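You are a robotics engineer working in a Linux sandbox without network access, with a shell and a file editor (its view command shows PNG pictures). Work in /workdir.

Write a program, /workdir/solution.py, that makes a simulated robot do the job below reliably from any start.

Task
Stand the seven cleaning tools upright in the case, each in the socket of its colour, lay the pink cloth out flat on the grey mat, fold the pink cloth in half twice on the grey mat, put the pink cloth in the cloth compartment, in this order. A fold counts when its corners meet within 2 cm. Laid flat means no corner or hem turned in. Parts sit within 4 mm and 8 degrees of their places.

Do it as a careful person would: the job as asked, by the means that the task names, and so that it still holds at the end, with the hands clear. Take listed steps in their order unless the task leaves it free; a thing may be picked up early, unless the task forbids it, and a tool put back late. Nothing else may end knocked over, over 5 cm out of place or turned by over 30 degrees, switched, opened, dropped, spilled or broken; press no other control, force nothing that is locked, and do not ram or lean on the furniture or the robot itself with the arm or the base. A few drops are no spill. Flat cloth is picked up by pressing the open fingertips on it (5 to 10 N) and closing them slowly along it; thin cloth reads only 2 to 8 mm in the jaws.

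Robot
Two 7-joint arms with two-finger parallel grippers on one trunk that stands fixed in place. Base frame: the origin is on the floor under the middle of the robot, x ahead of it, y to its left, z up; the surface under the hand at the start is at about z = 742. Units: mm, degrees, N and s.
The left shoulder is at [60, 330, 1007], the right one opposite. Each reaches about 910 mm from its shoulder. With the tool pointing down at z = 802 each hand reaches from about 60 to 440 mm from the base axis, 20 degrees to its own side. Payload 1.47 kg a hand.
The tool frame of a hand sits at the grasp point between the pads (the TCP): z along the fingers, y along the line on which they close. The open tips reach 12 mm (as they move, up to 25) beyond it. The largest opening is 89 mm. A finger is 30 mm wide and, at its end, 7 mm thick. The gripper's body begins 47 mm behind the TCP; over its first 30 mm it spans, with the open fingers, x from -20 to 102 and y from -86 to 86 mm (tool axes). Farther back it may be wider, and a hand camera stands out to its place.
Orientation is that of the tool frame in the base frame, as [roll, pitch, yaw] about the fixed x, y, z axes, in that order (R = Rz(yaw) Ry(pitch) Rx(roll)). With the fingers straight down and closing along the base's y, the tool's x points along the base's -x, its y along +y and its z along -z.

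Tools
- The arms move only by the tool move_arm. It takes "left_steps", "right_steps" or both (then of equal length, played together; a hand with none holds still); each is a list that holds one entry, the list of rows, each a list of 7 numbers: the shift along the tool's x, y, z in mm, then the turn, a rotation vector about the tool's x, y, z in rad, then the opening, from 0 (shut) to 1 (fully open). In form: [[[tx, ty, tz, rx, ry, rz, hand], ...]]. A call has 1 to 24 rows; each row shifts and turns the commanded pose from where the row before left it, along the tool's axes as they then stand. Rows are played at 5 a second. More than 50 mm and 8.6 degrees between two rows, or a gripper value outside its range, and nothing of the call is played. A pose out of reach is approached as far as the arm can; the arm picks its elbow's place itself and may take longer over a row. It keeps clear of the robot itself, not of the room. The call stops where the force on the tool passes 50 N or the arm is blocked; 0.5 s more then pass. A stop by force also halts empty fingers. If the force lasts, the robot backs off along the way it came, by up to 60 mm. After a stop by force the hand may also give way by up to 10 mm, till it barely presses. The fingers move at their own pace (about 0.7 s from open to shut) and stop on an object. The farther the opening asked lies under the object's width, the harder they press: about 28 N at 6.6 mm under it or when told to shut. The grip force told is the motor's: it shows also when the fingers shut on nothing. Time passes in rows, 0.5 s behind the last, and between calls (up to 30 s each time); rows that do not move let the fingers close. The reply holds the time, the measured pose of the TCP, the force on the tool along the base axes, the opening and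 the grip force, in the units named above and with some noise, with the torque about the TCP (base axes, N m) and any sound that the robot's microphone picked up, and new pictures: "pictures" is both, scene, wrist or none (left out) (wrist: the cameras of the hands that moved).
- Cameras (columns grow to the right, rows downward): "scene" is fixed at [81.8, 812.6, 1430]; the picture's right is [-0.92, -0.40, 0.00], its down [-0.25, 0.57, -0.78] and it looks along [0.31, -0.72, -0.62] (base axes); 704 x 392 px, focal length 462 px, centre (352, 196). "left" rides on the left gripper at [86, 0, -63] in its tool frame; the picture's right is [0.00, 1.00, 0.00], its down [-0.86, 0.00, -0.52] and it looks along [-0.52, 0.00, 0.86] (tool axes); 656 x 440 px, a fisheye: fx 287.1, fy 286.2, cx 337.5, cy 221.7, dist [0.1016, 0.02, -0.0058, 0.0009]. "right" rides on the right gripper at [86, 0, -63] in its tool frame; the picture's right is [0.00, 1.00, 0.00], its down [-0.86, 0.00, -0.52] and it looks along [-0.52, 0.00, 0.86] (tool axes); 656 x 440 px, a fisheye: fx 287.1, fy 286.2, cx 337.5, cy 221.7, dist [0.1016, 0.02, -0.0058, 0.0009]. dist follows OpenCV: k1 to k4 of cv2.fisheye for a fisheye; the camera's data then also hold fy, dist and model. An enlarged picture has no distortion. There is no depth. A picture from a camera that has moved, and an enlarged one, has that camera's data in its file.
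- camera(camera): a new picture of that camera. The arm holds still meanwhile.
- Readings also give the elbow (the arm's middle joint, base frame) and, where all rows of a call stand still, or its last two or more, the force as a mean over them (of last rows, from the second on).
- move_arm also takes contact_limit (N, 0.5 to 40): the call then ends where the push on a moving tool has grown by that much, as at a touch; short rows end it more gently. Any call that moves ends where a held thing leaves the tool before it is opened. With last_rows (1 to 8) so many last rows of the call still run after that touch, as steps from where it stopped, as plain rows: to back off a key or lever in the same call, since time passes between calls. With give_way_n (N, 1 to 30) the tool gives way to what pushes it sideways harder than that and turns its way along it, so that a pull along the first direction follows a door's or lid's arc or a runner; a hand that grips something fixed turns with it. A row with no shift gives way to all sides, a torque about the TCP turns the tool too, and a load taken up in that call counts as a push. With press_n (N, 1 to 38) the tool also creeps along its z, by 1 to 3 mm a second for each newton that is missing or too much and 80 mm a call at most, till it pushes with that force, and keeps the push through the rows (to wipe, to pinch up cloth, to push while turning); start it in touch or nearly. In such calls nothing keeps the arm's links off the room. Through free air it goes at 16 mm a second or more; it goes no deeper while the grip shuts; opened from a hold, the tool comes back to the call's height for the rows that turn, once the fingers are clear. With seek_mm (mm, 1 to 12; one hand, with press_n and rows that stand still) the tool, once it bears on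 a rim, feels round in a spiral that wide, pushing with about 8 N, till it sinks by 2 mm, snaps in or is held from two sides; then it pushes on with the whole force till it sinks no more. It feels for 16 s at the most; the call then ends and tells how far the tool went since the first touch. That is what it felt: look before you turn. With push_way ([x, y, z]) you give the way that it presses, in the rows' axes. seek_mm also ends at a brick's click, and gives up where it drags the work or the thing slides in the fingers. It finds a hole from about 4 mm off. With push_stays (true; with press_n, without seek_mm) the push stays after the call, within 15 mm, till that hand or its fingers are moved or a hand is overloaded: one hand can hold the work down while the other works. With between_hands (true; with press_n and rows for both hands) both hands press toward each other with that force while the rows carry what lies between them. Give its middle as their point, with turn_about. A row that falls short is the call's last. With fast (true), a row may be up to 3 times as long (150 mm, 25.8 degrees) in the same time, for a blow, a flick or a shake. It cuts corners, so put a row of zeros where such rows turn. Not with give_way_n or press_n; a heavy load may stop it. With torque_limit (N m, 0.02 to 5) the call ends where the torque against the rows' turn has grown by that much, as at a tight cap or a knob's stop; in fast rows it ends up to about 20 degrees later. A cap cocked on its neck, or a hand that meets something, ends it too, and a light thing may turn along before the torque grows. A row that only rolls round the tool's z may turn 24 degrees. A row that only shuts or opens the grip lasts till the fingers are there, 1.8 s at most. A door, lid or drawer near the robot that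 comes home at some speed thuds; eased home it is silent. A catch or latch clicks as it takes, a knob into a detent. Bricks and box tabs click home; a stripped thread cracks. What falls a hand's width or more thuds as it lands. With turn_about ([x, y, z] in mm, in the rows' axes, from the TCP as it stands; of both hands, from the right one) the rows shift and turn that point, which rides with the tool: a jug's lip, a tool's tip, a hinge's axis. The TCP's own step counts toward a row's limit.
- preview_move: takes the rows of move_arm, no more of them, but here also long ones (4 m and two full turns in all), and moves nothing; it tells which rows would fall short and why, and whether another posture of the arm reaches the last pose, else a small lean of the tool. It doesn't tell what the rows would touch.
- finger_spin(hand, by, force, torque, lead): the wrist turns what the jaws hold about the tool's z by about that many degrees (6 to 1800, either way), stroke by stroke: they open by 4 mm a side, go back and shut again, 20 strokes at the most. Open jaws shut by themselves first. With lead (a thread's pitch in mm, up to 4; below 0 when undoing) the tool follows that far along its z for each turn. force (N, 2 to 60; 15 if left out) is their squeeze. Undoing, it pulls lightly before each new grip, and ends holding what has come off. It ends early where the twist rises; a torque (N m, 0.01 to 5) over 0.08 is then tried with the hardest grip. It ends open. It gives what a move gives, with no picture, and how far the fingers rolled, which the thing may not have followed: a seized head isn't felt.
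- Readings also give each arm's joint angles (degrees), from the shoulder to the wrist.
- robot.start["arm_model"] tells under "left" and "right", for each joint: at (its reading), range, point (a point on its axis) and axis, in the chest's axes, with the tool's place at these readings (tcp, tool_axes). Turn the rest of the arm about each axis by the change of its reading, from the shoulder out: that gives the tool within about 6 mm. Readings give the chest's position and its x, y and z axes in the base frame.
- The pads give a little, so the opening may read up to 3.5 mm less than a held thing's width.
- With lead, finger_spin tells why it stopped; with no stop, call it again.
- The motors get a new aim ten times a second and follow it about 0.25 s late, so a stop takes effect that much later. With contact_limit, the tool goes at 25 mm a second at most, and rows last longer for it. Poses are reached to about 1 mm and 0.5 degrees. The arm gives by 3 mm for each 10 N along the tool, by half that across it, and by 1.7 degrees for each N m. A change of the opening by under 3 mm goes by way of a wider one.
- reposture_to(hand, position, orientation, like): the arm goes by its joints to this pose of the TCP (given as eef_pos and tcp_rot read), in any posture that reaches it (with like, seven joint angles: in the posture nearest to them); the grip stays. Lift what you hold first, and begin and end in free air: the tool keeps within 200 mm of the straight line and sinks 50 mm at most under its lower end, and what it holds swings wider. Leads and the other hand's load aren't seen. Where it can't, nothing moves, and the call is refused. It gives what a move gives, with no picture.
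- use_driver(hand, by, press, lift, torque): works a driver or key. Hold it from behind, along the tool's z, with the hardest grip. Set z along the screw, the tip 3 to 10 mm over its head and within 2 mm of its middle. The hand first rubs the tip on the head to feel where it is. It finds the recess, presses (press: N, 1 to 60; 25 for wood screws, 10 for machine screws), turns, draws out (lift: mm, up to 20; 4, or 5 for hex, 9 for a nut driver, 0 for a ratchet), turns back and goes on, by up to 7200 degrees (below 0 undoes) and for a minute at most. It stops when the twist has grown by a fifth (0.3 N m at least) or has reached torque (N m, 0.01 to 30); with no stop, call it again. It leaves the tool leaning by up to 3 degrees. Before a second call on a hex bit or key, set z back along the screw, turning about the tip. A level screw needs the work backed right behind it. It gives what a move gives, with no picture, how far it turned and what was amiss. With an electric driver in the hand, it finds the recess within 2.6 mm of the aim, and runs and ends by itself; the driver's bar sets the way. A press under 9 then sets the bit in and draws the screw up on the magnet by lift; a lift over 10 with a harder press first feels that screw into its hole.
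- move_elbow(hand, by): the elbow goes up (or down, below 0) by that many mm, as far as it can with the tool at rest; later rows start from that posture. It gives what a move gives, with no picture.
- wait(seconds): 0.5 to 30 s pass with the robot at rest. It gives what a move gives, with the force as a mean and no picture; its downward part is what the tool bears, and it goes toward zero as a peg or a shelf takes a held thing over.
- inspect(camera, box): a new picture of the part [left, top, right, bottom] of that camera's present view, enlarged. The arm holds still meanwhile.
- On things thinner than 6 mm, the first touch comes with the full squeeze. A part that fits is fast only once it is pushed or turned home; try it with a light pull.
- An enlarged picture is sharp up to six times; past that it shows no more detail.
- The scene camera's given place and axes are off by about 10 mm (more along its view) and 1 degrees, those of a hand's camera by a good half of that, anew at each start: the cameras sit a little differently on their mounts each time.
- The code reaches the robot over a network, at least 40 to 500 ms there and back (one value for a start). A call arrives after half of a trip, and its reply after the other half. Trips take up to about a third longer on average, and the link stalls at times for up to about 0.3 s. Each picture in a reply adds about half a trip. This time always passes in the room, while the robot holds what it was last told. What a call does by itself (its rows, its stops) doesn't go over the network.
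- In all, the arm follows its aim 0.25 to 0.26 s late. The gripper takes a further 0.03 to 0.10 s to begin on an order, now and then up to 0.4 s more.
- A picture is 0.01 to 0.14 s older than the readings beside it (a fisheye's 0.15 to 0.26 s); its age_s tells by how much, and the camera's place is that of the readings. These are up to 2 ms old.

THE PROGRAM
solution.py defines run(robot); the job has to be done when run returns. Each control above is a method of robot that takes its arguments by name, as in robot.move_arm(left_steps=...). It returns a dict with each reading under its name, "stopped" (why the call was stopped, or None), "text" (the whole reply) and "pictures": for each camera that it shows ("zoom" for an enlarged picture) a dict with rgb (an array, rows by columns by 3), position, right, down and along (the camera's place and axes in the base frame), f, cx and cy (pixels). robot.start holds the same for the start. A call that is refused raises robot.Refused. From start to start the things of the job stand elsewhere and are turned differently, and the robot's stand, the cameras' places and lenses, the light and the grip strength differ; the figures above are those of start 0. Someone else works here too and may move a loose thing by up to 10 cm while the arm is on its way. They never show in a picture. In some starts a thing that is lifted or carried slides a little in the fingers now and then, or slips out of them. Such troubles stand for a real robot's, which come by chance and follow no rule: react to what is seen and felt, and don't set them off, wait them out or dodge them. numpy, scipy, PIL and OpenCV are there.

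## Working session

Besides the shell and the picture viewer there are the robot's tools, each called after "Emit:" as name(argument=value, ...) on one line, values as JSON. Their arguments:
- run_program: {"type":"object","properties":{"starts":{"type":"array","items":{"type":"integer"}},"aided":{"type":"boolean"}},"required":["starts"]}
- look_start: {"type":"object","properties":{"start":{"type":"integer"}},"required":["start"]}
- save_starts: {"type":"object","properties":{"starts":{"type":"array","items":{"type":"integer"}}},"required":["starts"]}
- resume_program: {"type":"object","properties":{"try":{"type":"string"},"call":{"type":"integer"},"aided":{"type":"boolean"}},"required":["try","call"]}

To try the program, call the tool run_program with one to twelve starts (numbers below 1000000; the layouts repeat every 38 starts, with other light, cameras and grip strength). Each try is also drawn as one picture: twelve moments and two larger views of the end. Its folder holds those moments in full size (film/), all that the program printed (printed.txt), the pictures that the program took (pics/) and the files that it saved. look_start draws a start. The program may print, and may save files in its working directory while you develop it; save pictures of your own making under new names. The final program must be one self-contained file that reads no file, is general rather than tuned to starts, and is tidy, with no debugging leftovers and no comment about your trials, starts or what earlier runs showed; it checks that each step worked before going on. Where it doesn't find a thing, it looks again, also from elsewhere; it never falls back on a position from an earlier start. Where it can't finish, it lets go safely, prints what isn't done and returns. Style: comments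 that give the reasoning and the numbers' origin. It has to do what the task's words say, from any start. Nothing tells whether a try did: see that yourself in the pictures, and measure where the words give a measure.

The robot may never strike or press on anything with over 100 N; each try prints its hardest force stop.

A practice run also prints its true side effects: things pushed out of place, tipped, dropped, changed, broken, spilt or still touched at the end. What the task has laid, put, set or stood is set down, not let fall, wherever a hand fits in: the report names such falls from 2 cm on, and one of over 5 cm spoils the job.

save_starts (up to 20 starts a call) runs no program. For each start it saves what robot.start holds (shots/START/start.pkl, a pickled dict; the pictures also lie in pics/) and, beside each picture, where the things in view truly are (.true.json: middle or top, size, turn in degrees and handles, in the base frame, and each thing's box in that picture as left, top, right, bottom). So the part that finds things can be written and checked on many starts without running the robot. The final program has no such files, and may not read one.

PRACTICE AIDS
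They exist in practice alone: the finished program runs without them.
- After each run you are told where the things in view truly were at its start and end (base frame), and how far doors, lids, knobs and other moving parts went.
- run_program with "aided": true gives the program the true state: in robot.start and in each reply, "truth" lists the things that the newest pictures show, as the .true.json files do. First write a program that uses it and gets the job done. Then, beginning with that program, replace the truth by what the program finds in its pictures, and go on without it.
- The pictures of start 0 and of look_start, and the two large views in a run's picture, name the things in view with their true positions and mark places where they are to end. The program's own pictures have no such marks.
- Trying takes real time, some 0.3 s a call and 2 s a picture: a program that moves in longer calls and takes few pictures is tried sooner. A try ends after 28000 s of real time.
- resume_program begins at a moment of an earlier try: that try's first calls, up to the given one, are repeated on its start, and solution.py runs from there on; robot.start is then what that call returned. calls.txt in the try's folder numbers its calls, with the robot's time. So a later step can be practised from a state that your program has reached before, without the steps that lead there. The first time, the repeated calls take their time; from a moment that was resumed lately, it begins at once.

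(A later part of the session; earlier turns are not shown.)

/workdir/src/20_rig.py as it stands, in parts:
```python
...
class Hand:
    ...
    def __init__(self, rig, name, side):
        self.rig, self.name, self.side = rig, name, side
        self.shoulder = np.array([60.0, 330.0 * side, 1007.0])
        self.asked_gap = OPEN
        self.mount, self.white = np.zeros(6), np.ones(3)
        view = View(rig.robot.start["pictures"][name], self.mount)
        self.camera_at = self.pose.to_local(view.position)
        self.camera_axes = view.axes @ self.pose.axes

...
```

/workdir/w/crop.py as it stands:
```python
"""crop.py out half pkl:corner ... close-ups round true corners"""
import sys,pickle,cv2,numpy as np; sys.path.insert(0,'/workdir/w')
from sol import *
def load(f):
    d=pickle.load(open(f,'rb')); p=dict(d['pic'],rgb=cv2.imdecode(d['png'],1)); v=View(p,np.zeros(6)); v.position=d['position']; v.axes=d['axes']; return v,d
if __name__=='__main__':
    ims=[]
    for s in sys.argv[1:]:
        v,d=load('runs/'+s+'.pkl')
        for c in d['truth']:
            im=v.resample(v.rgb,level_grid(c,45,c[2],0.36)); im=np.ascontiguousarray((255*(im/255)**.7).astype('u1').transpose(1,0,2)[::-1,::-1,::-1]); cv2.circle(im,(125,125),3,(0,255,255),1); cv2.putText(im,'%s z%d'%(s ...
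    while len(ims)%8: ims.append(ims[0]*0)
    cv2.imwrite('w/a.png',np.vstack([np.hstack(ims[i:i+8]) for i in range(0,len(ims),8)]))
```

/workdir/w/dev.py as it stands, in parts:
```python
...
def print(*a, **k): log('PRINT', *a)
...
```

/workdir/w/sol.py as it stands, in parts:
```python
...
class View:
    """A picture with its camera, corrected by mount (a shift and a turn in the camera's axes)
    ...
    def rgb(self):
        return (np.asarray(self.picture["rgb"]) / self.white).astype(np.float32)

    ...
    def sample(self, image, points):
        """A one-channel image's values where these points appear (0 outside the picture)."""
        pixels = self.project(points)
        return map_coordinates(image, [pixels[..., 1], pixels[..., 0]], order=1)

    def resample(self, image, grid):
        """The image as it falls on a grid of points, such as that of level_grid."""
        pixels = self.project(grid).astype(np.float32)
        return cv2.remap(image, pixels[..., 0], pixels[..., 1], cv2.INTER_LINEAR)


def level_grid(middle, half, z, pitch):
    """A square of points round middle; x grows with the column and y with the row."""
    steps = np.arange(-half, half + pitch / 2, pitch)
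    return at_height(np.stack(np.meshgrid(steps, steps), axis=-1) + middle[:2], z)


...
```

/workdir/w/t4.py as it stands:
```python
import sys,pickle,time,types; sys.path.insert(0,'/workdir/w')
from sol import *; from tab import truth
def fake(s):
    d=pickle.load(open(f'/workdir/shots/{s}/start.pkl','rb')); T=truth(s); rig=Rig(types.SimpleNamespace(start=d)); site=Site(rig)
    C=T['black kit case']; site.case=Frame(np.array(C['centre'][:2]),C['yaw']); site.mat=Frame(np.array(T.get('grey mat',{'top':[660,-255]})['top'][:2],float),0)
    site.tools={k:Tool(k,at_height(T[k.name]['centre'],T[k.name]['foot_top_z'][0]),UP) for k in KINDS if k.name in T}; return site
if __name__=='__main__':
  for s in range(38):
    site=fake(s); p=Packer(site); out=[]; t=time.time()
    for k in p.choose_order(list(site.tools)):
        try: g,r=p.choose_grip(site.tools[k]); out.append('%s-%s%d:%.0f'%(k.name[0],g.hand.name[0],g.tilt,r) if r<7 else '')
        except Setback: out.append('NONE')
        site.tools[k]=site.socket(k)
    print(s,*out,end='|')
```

View /workdir/w/a.png

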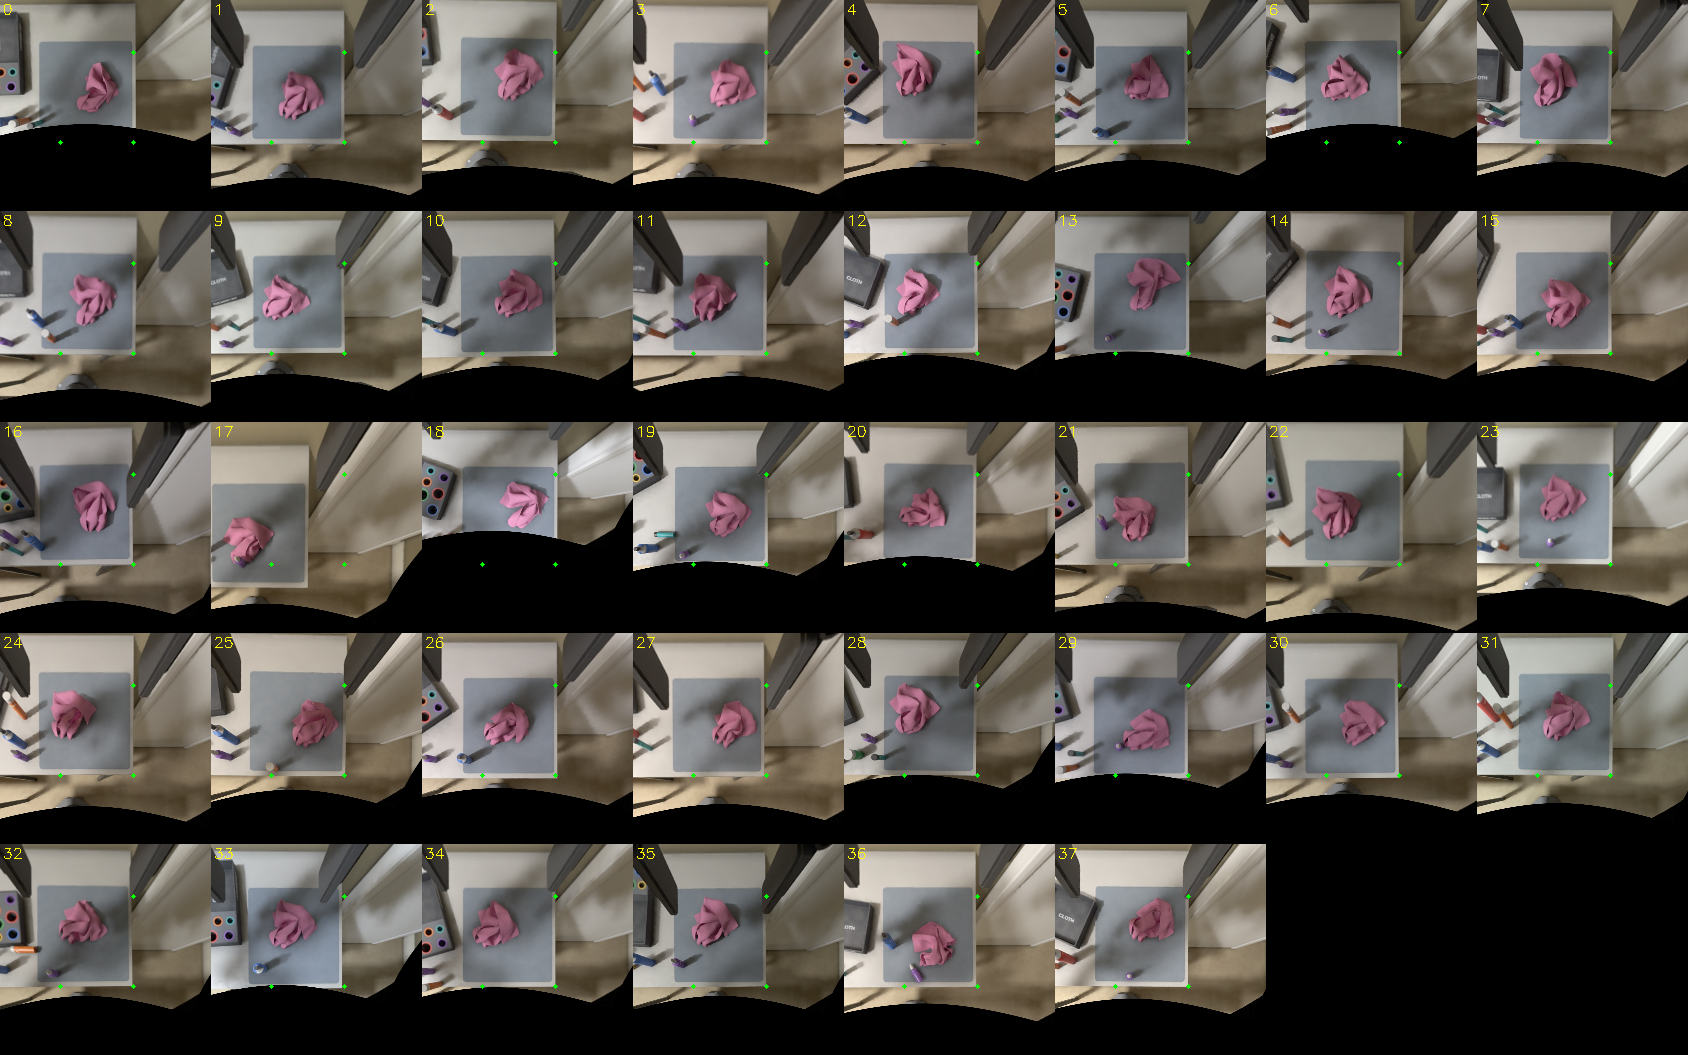

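```bash
cd /workdir/w && ls ../runs/013_start13/pics | grep png | tr '\n' ' ' | cut -c1-600; cat > t10.py <<'EOF'
from t4 import *
import json,glob
from crop import load
ims=[]
def show(v,m,half,p):
    im=v.resample(v.rgb,level_grid(m,half,740,p)); im=np.ascontiguousarray((255*(im/255)**.55).astype('u1').transpose(1,0,2)[::-1,::-1,::-1])
    for x in range(0,500,50): cv2.putText(im,'-%d'%x,(2,int((half-(x-m[0]))/p)+4),0,.4,(0,255,255))
    ims.append(im)
for s in (0,18): show(View(fake(s).rig.robot.start['pictures']['scene'],np.zeros(6)),np.array([200,100]),300,1.5)
for f in sorted(glob.glob('../runs/013_start13/pics/*_left.png'))[2:6:3]:
    j=json.load(open(f[:-4]+'.json')); j['rgb']=cv2.imread(f)[...,::-1]; j={k:np.array(v) if isinstance(v,list) else v for k,v in j.items()}
    show(View(j,np.zeros(6)),np.array([200,100]),300,1.5)
cv2.imwrite('a.png',np.hstack(ims))
for f,M in (('032_start34/o0142',(510,-155)),('032_start22/o0170',(610,-155)),('032_start4/o0086',(610,-55))):
    v,d=load('../runs/'+f+'.pkl'); g=v.rgb.mean(2); t=np.arange(-225,-170,.25)
    for name,P in (('near',np.stack([M[0]+t,0*t+M[1]-100,0*t+740],1)),('right',np.stack([0*t+M[0]-100,M[1]+t,0*t+740],1))):
        e=np.gradient(gaussian_filter1d(v.sample(g,P),2)); print(f,name,t[e.argmax()],t[e.argmin()])
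EOF
python3 t10.py
```

```text
000_left.png 000_right.png 000_scene.png 006_left.png 010_left.png 011_zoom.png 015_zoom.png 019_zoom.png 022_zoom.png 026_zoom.png 032_right.png 033_zoom.png 036_zoom.png 040_zoom.png 044_zoom.png 048_right.png 053_left.png 056_left.png 060_left.png 065_left.png 069_zoom.png 079_zoom.png 080_zoom.png 091_zoom.png 100_zoom.png 101_zoom.png 114_zoom.png 122_zoom.png 123_zoom.png 132_zoom.png 140_zoom.png 141_zoom.png 153_zoom.png 161_zoom.png 162_zoom.png 174_zoom.png 181_zoom.png 182_zoom.png 194_zoom.png 204_zoom.png 205_zoom.png 217_left.png 220_left.png 224_left.png 227_left.png 
032_start34/o0142 near -225.0 -225.0
032_start34/o0142 right -193.25 -180.25
032_start22/o0170 near -177.25 -174.5
032_start22/o0170 right -194.25 -182.75
032_start4/o0086 near -210.5 -192.0
032_start4/o0086 right -195.0 -182.0
```

View /workdir/w/a.png

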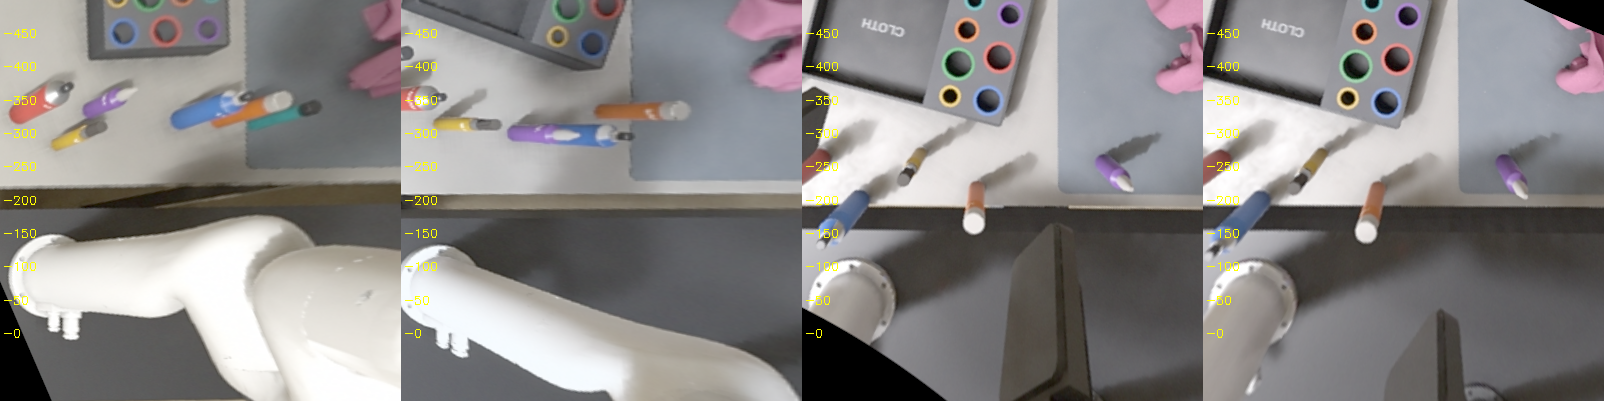

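```bash
cd /workdir && ls && wc -l src/* && cat src/10_base.py src/20_rig.py
```

```text
__pycache__
old
pics
runs
shots
solution.py
src
start0
w
  229 src/10_base.py
  207 src/20_rig.py
  142 src/30_find.py
  133 src/32_toolsee.py
  223 src/35_site.py
  233 src/40_tools.py
  175 src/50_clothsee.py
  193 src/55_handling.py
  280 src/60_cloth.py
 1815 total
"""Packs the cleaning kit: seven tools into their sockets, then the cloth, spread and folded.

Everything is found with the two hand cameras, which are first calibrated on the case's
coloured rings. Every step is a loop of look, act, look again, so a thing that was moved or
that slipped is simply found anew. Lengths are in mm and angles in degrees, in the base frame.
"""
import itertools
from dataclasses import dataclass
from functools import cached_property, lru_cache

import cv2
import numpy as np
from scipy.ndimage import gaussian_filter1d, map_coordinates, maximum_filter1d
from scipy.optimize import least_squares
from scipy.spatial import cKDTree
from scipy.spatial.transform import Rotation

# ------------------------------------------------------------------------------------------
# The workplace and the things (sizes as measured; their places are always looked for)
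# ------------------------------------------------------------------------------------------
TABLE_Z = 740.0
MAT_Z = 742.0
MAT_SIZE = np.array([380.0, 360.0])
TABLE_FROM_MAT = np.array([[-210.0, -192.0], [320.0, 650.0]])     # its corners; a wall is behind
CASE_SIZE = np.array([298.0, 188.0])
CASE_TOP = 770.0
CASE_FLOOR = 746.0
COMPARTMENT_AT = np.array([55.0, 0.0])     # in the case's axes, x along its length
COMPARTMENT_SIZE = 180.0
RING_WIDTH = 4.0
SOCKET_PLAY = 1.0                   # a socket's radius exceeds its tool's by this much
CLOTH_SIZE = 270.0
CLOTH_HUE = 335.0
UP = np.array([0.0, 0.0, 1.0])


@dataclass(frozen=True)
class Kind:
    """A cleaning tool: a coloured cylinder with a neutral top, and the socket it belongs in."""
    name: str
    hue: float          # of body and ring, in white light
    socket: tuple       # in the case's axes
    radius: float
    rims: tuple         # (radius, height) of each edge round it, from the top of the body up

    @property
    def body(self):
        return self.rims[0][1]

    @property
    def height(self):
        return self.rims[-1][1]

    @property
    def shoulder(self):
        """The height up to which it has its full width."""
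        return max(height for radius, height in self.rims if radius >= self.radius)


KINDS = (       # in packing order: those held lowest go first, while there is most room
    Kind("green gel pot", 129, (-69, 23), 18, ((18.3, 44), (18.3, 54.5), (16.8, 56))),
    Kind("purple dropper bottle", 268, (-122, -62), 13, ((13, 52), (7, 58.5), (7, 68), (2.5, 79))),
    Kind("yellow keyboard brush", 42, (-69, 69), 10, ((10, 58), (8.2, 66), (8, 86))),
    Kind("blue screen spray", 222, (-122, 62), 16, ((16, 74), (8, 82), (6, 86), (6, 96), (5, 97))),
    Kind("teal lens pen", 181, (-69, -69), 9.5, ((9.8, 64), (9.8, 74.5), (8.3, 76))),
    Kind("orange swab tube", 19, (-69, -26), 12, ((12.3, 72), (12.3, 82.5), (10.8, 84))),
    Kind("red air duster", 2, (-122, 0), 17, ((17, 82), (8, 90), (6, 94), (6, 104), (5, 105))),
)


class Setback(Exception):
    """A step did not go as planned; its caller makes things safe, looks and tries again."""


class Slipped(Setback):
    """What a hand held has left it."""


# ------------------------------------------------------------------------------------------
# Geometry
# ------------------------------------------------------------------------------------------
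def toward(angle):
    """The level unit vector (or vectors) with that bearing."""
    angle = np.radians(angle)
    return np.stack([np.cos(angle), np.sin(angle)], axis=-1)


def bearing(vector):
    return float(np.degrees(np.arctan2(vector[1], vector[0])))


def wrap(angle, middle=0.0, period=360.0):
    """The equivalent angle nearest to middle."""
    return (angle - middle + period / 2) % period - period / 2 + middle


def length(vectors):
    return np.linalg.norm(vectors, axis=-1)


def unit(vectors):
    return vectors / np.maximum(np.linalg.norm(vectors, axis=-1, keepdims=True), 1e-9)


def at_height(points, z):
    points = np.asarray(points, float)[..., :2]
    return np.concatenate([points, np.full(points.shape[:-1] + (1,), float(z))], axis=-1)


def outside(*excess):
    """The distance from a box or cylinder, given by how much a point exceeds each extent."""
    excess = np.array(excess)
    return np.linalg.norm(np.maximum(excess, 0), axis=0) + np.minimum(excess.max(axis=0), 0)


@dataclass(frozen=True)
class Frame:
    """Where something lies on the table and how it is turned."""
    middle: np.ndarray
    turn: float

    def to_base(self, local):
        return self.middle + np.asarray(local) @ toward([self.turn, self.turn + 90])

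    def to_local(self, points):
        return (np.asarray(points)[..., :2] - self.middle) @ toward([self.turn, self.turn + 90]).T

    def corners(self, size):
        return self.to_base(np.array([[-1, -1], [1, -1], [1, 1], [-1, 1]]) * size / 2)


@dataclass(frozen=True)
class Pose:
    """A hand's pose. From straight down, with its camera on the side that yaw points to, the
    fingers swing out along the level vector lean, by as many degrees as that is long. Unlike
    roll, pitch and yaw these numbers blend smoothly, and yaw tells which way the wrist turns."""
    tcp: np.ndarray
    yaw: float
    lean: np.ndarray = (0.0, 0.0)

    @cached_property
    def axes(self):
        swing = Rotation.from_rotvec([self.lean[1], -self.lean[0], 0], degrees=True)
        return (swing * Rotation.from_euler("xz", [180, self.yaw], degrees=True)).as_matrix()

    @classmethod
    def putting(cls, local, point, yaw, lean=(0.0, 0.0)):
        """The pose that puts a point given in the tool's axes on a point in the room."""
        return cls(point - cls(point, yaw, lean).axes @ local, yaw, lean)

    def __add__(self, shift):
        return Pose(self.tcp + shift, self.yaw, self.lean)

    def moved_with(self, start, end):
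        """The same pose on a thing that has moved from one frame on the table to another."""
        turn = Frame(np.zeros(2), end.turn - start.turn)
        return Pose(at_height(end.to_base(start.to_local(self.tcp)), self.tcp[2]),
                    self.yaw + turn.turn, turn.to_base(self.lean))

    def to_base(self, local):
        return self.tcp + np.asarray(local) @ self.axes.T

    def to_local(self, points):
        return (points - self.tcp) @ self.axes


# ------------------------------------------------------------------------------------------
# Pictures
# ------------------------------------------------------------------------------------------
class View:
    """A picture with its camera, corrected by mount (a shift and a turn in the camera's axes)
    and by white (the colour in which it shows a neutral surface)."""

    def __init__(self, picture, mount, white=1.0):
        self.picture, self.white = picture, white
        given = np.array([picture["right"], picture["down"], picture["along"]])
        self.position = picture["position"] + mount[:3] @ given
        self.axes = Rotation.from_rotvec(mount[3:] @ given, degrees=True).apply(given)
        self.focal = np.array([picture["f"], picture.get("fy", picture["f"])])
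        self.centre = np.array([picture["cx"], picture["cy"]]) - 0.75       # as array indices
        self.size = np.array(picture["rgb"].shape[1::-1])

    @cached_property
    def rgb(self):
        return (np.asarray(self.picture["rgb"]) / self.white).astype(np.float32)

    def _image_radius(self, angle):
        if self.picture.get("model") != "fisheye":
            return np.tan(np.minimum(angle, 1.5))
        return angle * np.polyval([*self.picture["dist"][::-1], 1.0], angle ** 2)

    def project(self, points):
        seen = (np.asarray(points) - self.position) @ self.axes.T
        angle = np.arctan2(length(seen[..., :2]), seen[..., 2])
        return self.centre + self.focal * unit(seen[..., :2]) * self._image_radius(angle)[..., None]

    def on_level(self, pixels, z):
        """Where the rays of these pixels meet the level z."""
        offset = (pixels - self.centre) / self.focal
        angles = np.linspace(0, 1.5, 1500)
        angle = np.interp(length(offset), self._image_radius(angles), angles)[..., None]
        rays = np.concatenate([unit(offset) * np.sin(angle), np.cos(angle)], axis=-1) @ self.axes
        return self.position + rays * (z - self.position[2]) / rays[..., 2:]

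    def shows(self, points):
        pixels = self.project(points)
        return np.all((pixels >= 0) & (pixels <= self.size - 1), axis=-1)

    def sample(self, image, points):
        """A one-channel image's values where these points appear (0 outside the picture)."""
        pixels = self.project(points)
        return map_coordinates(image, [pixels[..., 1], pixels[..., 0]], order=1)

    def resample(self, image, grid):
        """The image as it falls on a grid of points, such as that of level_grid."""
        pixels = self.project(grid).astype(np.float32)
        return cv2.remap(image, pixels[..., 0], pixels[..., 1], cv2.INTER_LINEAR)


def level_grid(middle, half, z, pitch):
    """A square of points round middle; x grows with the column and y with the row."""
    steps = np.arange(-half, half + pitch / 2, pitch)
    return at_height(np.stack(np.meshgrid(steps, steps), axis=-1) + middle[:2], z)


def peak(image):
    return np.unravel_index(np.argmax(image), image.shape)


# ------------------------------------------------------------------------------------------
# The robot
# ------------------------------------------------------------------------------------------
OPEN = 89.0
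STRIDE = 48.0       # mm and degrees per row, just under the limits of move_arm
SWING = 8.3
ROWS_PER_CALL = 24
TIP = np.array([0.0, 0.0, 25.0])    # between the fingertips of a hand opened by up to 40 mm
# From the arm model: the last bend lies 247 mm behind the TCP and 76 mm off the tool's axis,
# and gets at most 649 mm from the shoulder. Near that end the arm is slow, so less is used.
WRIST_BACK, WRIST_ASIDE, ARM_LENGTH = 247.0, 76.0, 636.0
ARM_FOLDED = 200.0
WRIST_TURN = 152.0      # the last joint turns 175 degrees either way; the elbow's swing uses some
EASY_POSTURE = [-20, -27, 0, 130, 0, 75, 0]     # elbow up, wrist mid-range


class Hand:
    """One arm with its gripper and camera."""

    def __init__(self, rig, name, side):
        self.rig, self.name, self.side = rig, name, side
        self.shoulder = np.array([60.0, 330.0 * side, 1007.0])
        self.asked_gap = OPEN
        self.mount, self.white = np.zeros(6), np.ones(3)
        view = View(rig.robot.start["pictures"][name], self.mount)
        self.camera_at = self.pose.to_local(view.position)
        self.camera_axes = view.axes @ self.pose.axes

    def reading(self, name):
        return self.rig.reply[f"{self.name}_{name}"]

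    @property
    def gap(self):
        return self.reading("finger_gap")

    @property
    def pose(self):
        tcp = np.array(self.reading("eef_pos"), float)
        axes = Rotation.from_euler("xyz", self.reading("tcp_rot"), degrees=True).as_matrix()
        lean = np.degrees(np.arccos(np.clip(-axes[2, 2], -1, 1))) * toward(bearing(axes[:, 2]))
        upright = Rotation.from_rotvec([-lean[1], lean[0], 0], degrees=True)
        # The last joint tells how far the wrist is wound up from the arm's own direction.
        wound = self.heading(tcp) + self.side * self.reading("joint angles")[6]
        return Pose(tcp, wrap(bearing(upright.apply(axes[:, 0])), wound), lean)

    @property
    def tip(self):
        return self.pose.to_base(TIP)

    @property
    def rest_pose(self):
        """High, near and on its own side: out of the other hand's way and view."""
        return Pose(np.array([360.0, 500.0 * self.side, 1030.0]), 25.0 * self.side)

    def heading(self, point):
        return bearing(point[:2] - self.shoulder[:2])

    def reaches(self, pose, spare=0.0):
        back = pose.to_local(self.shoulder) + WRIST_BACK * UP
        span = np.hypot(back[2], length(back[:2]) - WRIST_ASIDE)
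        wound = abs(wrap(pose.yaw - self.heading(pose.tcp)))
        # With the hand in line with the forearm the wrist would have to flip, so keep it bent.
        # The raised elbow makes the forearm up to 62 degrees steeper than the arm as a whole.
        bend = (np.degrees(np.arctan2(length(back[:2]) - WRIST_ASIDE, -back[2]))
                - np.interp(span, [200, 400, 600, 650], [62, 55, 28, 10]))
        return ARM_FOLDED <= span <= ARM_LENGTH - spare and wound <= WRIST_TURN and bend >= 12

    def to(self, pose=None, gap=None, stride=STRIDE, rows=1):
        """One leg of a move. Those of the two hands are played together when joined by |."""
        return {self: (pose, gap, stride, rows)}

    def tip_pose(self, point, yaw, lean=(0.0, 0.0)):
        """The fingertips at point, with a lean as near to this one as the arm allows."""
        for extra in sorted(range(-45, 91, 3), key=abs):
            pose = Pose.putting(TIP, point, yaw, lean + extra * toward(self.heading(point)))
            if self.reaches(pose):
                return pose
        raise Setback(f"the {self.name} hand can't reach {np.round(point)}")

    def raised(self, pose, by):
        """That pose higher up, leaning out further if the arm needs it."""
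        return self.tip_pose(pose.to_base(TIP) + by * UP, pose.yaw, pose.lean)

    def view_pose(self, target, distance, slant=0.0, twist=0.0, above=14.0, aside=0.0):
        """A pose whose camera sees target from that distance, from slant degrees off the
        vertical on the shoulder's side (or as near to that as the arm gets) and aside to the right.
        The target shows above the picture's middle, since the fingers fill the lower part."""
        heading = self.heading(target)
        sight = np.array([0, -np.sin(np.radians(above)), np.cos(np.radians(above))]) @ self.camera_axes
        upright = Pose(target, heading + twist).axes @ sight
        own_lean = np.degrees(np.arccos(-upright[2])) * unit(upright[:2])
        for further, angle in itertools.product((0, 50, 100, 150, 200),
                                                sorted(range(-36, 57, 4), key=lambda a: abs(a - slant))):
            pose = Pose.putting(self.camera_at + (distance + further) * sight, target, heading + twist,
                                angle * toward(heading) + aside * toward(heading + 90) - own_lean)
            if self.reaches(pose, spare=10):
                return pose
        raise Setback(f"the {self.name} hand can't get a view of {np.round(target)}")

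    def look(self):
        return View(self.rig.robot.camera(camera=self.name)["pictures"][self.name], self.mount, self.white)

    def look_closely(self, points):
        """An enlarged picture that takes in these points, as far as they are in view."""
        pose = self.pose
        right, down, along = self.camera_axes @ pose.axes.T
        whole = View(dict(self.rig.robot.start["pictures"][self.name], right=right, down=down,
                          along=along, position=pose.to_base(self.camera_at)), self.mount)
        pixels = whole.project(points).reshape(-1, 2)
        low = np.clip(pixels.min(axis=0) - 4, 0, whole.size - 40)
        high = np.clip(pixels.max(axis=0) + 4, low + 39, whole.size - 1)
        reply = self.rig.robot.inspect(camera=self.name, box=[int(v) for v in (*low, *high)])
        return View(reply["pictures"]["zoom"], self.mount, self.white)


class Rig:
    """Turns poses into the robot's rows and keeps its latest readings."""

    def __init__(self, robot):
        self.robot = robot
        self.reply = robot.start
        self.left, self.right = self.hands = Hand(self, "left", 1), Hand(self, "right", -1)

    def other(self, hand):
        return self.right if hand is self.left else self.left

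    def _rows(self, legs):
        """Rows for each hand that takes part, and the pose that each row ends in."""
        hands = [hand for hand in self.hands if any(hand in leg for leg in legs)]
        states = {hand: [np.r_[hand.pose.tcp, hand.pose.yaw, hand.pose.lean, hand.asked_gap]]
                  for hand in hands}
        for leg in legs:
            ends = {hand: states[hand][-1].copy() for hand in hands}
            count = 1
            for hand, (pose, gap, stride, rows) in leg.items():
                if pose is not None:
                    ends[hand][:6] = *pose.tcp, wrap(pose.yaw, hand.heading(pose.tcp)), *pose.lean
                if gap is not None:
                    ends[hand][6] = gap
                change = ends[hand] - states[hand][-1]
                count = max(count, rows, length(change[:3]) / stride,
                            (abs(change[3]) + length(change[4:6])) / SWING)
            for hand in hands:
                states[hand] += list(np.linspace(states[hand][-1], ends[hand], int(np.ceil(count)) + 1)[1:])
        rows, poses = {}, {}
        for hand in hands:
            path = [Pose(state[:3], state[3], state[4:6]) for state in states[hand]]
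            rows[hand] = [np.r_[a.to_local(b.tcp), Rotation.from_matrix(a.axes.T @ b.axes).as_rotvec(),
                                np.clip(state[6] / OPEN, 0, 1)].round(6).tolist()
                          for a, b, state in zip(path, path[1:], states[hand][1:])]
            poses[hand] = path[1:]
        return rows, poses

    def _raise_elbows(self, legs):
        """Move by move an elbow sags outward. Reaching out from there would wind the shoulder
        up to its stop, so the elbow is raised before a long move."""
        for hand in self.hands:
            goals = [leg[hand][0] for leg in legs if hand in leg and leg[hand][0]]
            lift, roll = np.radians(hand.reading("joint angles")[1:3])
            sag = np.degrees(np.arcsin(abs(np.sin(lift) * np.sin(roll))))
            wound_up = lift < 0 and np.cos(roll) < 0
            if sag > 20 and not wound_up and any(length(goal.tcp - hand.pose.tcp) > 100 for goal in goals):
                self.reply = self.robot.move_elbow(hand=hand.name, by=200)

    def move(self, *legs, **options):
        """Plays the legs. Returns whether a touch (contact_limit) ended them early; any other
        early end is a Setback."""
        if not options:
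            self._raise_elbows(legs)
        rows, poses = self._rows(legs)
        count = len(next(iter(rows.values())))
        # Rows go on from the commanded pose, which a loaded arm misses by up to 1 mm per N.
        leeway = {hand: 15 + length(np.array(hand.reading("force"))) for hand in rows}
        for first in range(0, count, ROWS_PER_CALL):
            last = min(first + ROWS_PER_CALL, count)
            steps = {f"{hand.name}_steps": [rows[hand][first:last]] for hand in rows}
            self.reply = self.robot.move_arm(**steps, **options)
            stopped = self.reply["stopped"]
            if stopped and ("as much as was asked" in stopped or "seek_mm" in options):
                return True
            if stopped:
                raise (Slipped if "left the tool" in stopped else Setback)(stopped)
            for hand in rows:
                # A row out of reach ends a call without a stop. Pressing moves the hand too.
                if "press_n" not in options and length(hand.pose.tcp - poses[hand][last - 1].tcp) > leeway[hand]:
                    raise Setback(f"the {hand.name} arm fell short")
                hand.asked_gap = rows[hand][last - 1][6] * OPEN
        return False

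    def settle(self):
        """The arm lags by 0.25 s and a picture is as old again, so wait before measuring."""
        self.reply = self.robot.wait(seconds=0.5)

    def rest(self, hand):
        """Takes an empty hand up and aside, and undoes any twist that its arm has gathered."""
        pose = hand.rest_pose
        if hand.pose.tcp[2] < 940:
            self.move(hand.to(hand.raised(hand.pose, 950 - hand.pose.tcp[2])))
        twist = np.abs(np.subtract(hand.reading("joint angles"), EASY_POSTURE))[[0, 2, 4, 6]]
        if np.any(twist > [120, 90, 70, 130]):
            angles = Rotation.from_matrix(pose.axes).as_euler("xyz", degrees=True)
            self.reply = self.robot.reposture_to(hand=hand.name, position=pose.tcp.tolist(),
                                                 orientation=angles.tolist(), like=EASY_POSTURE)
        if length(hand.pose.tcp - pose.tcp) > 20 or hand.asked_gap < OPEN - 1:
            self.move(hand.to(pose, OPEN))
```

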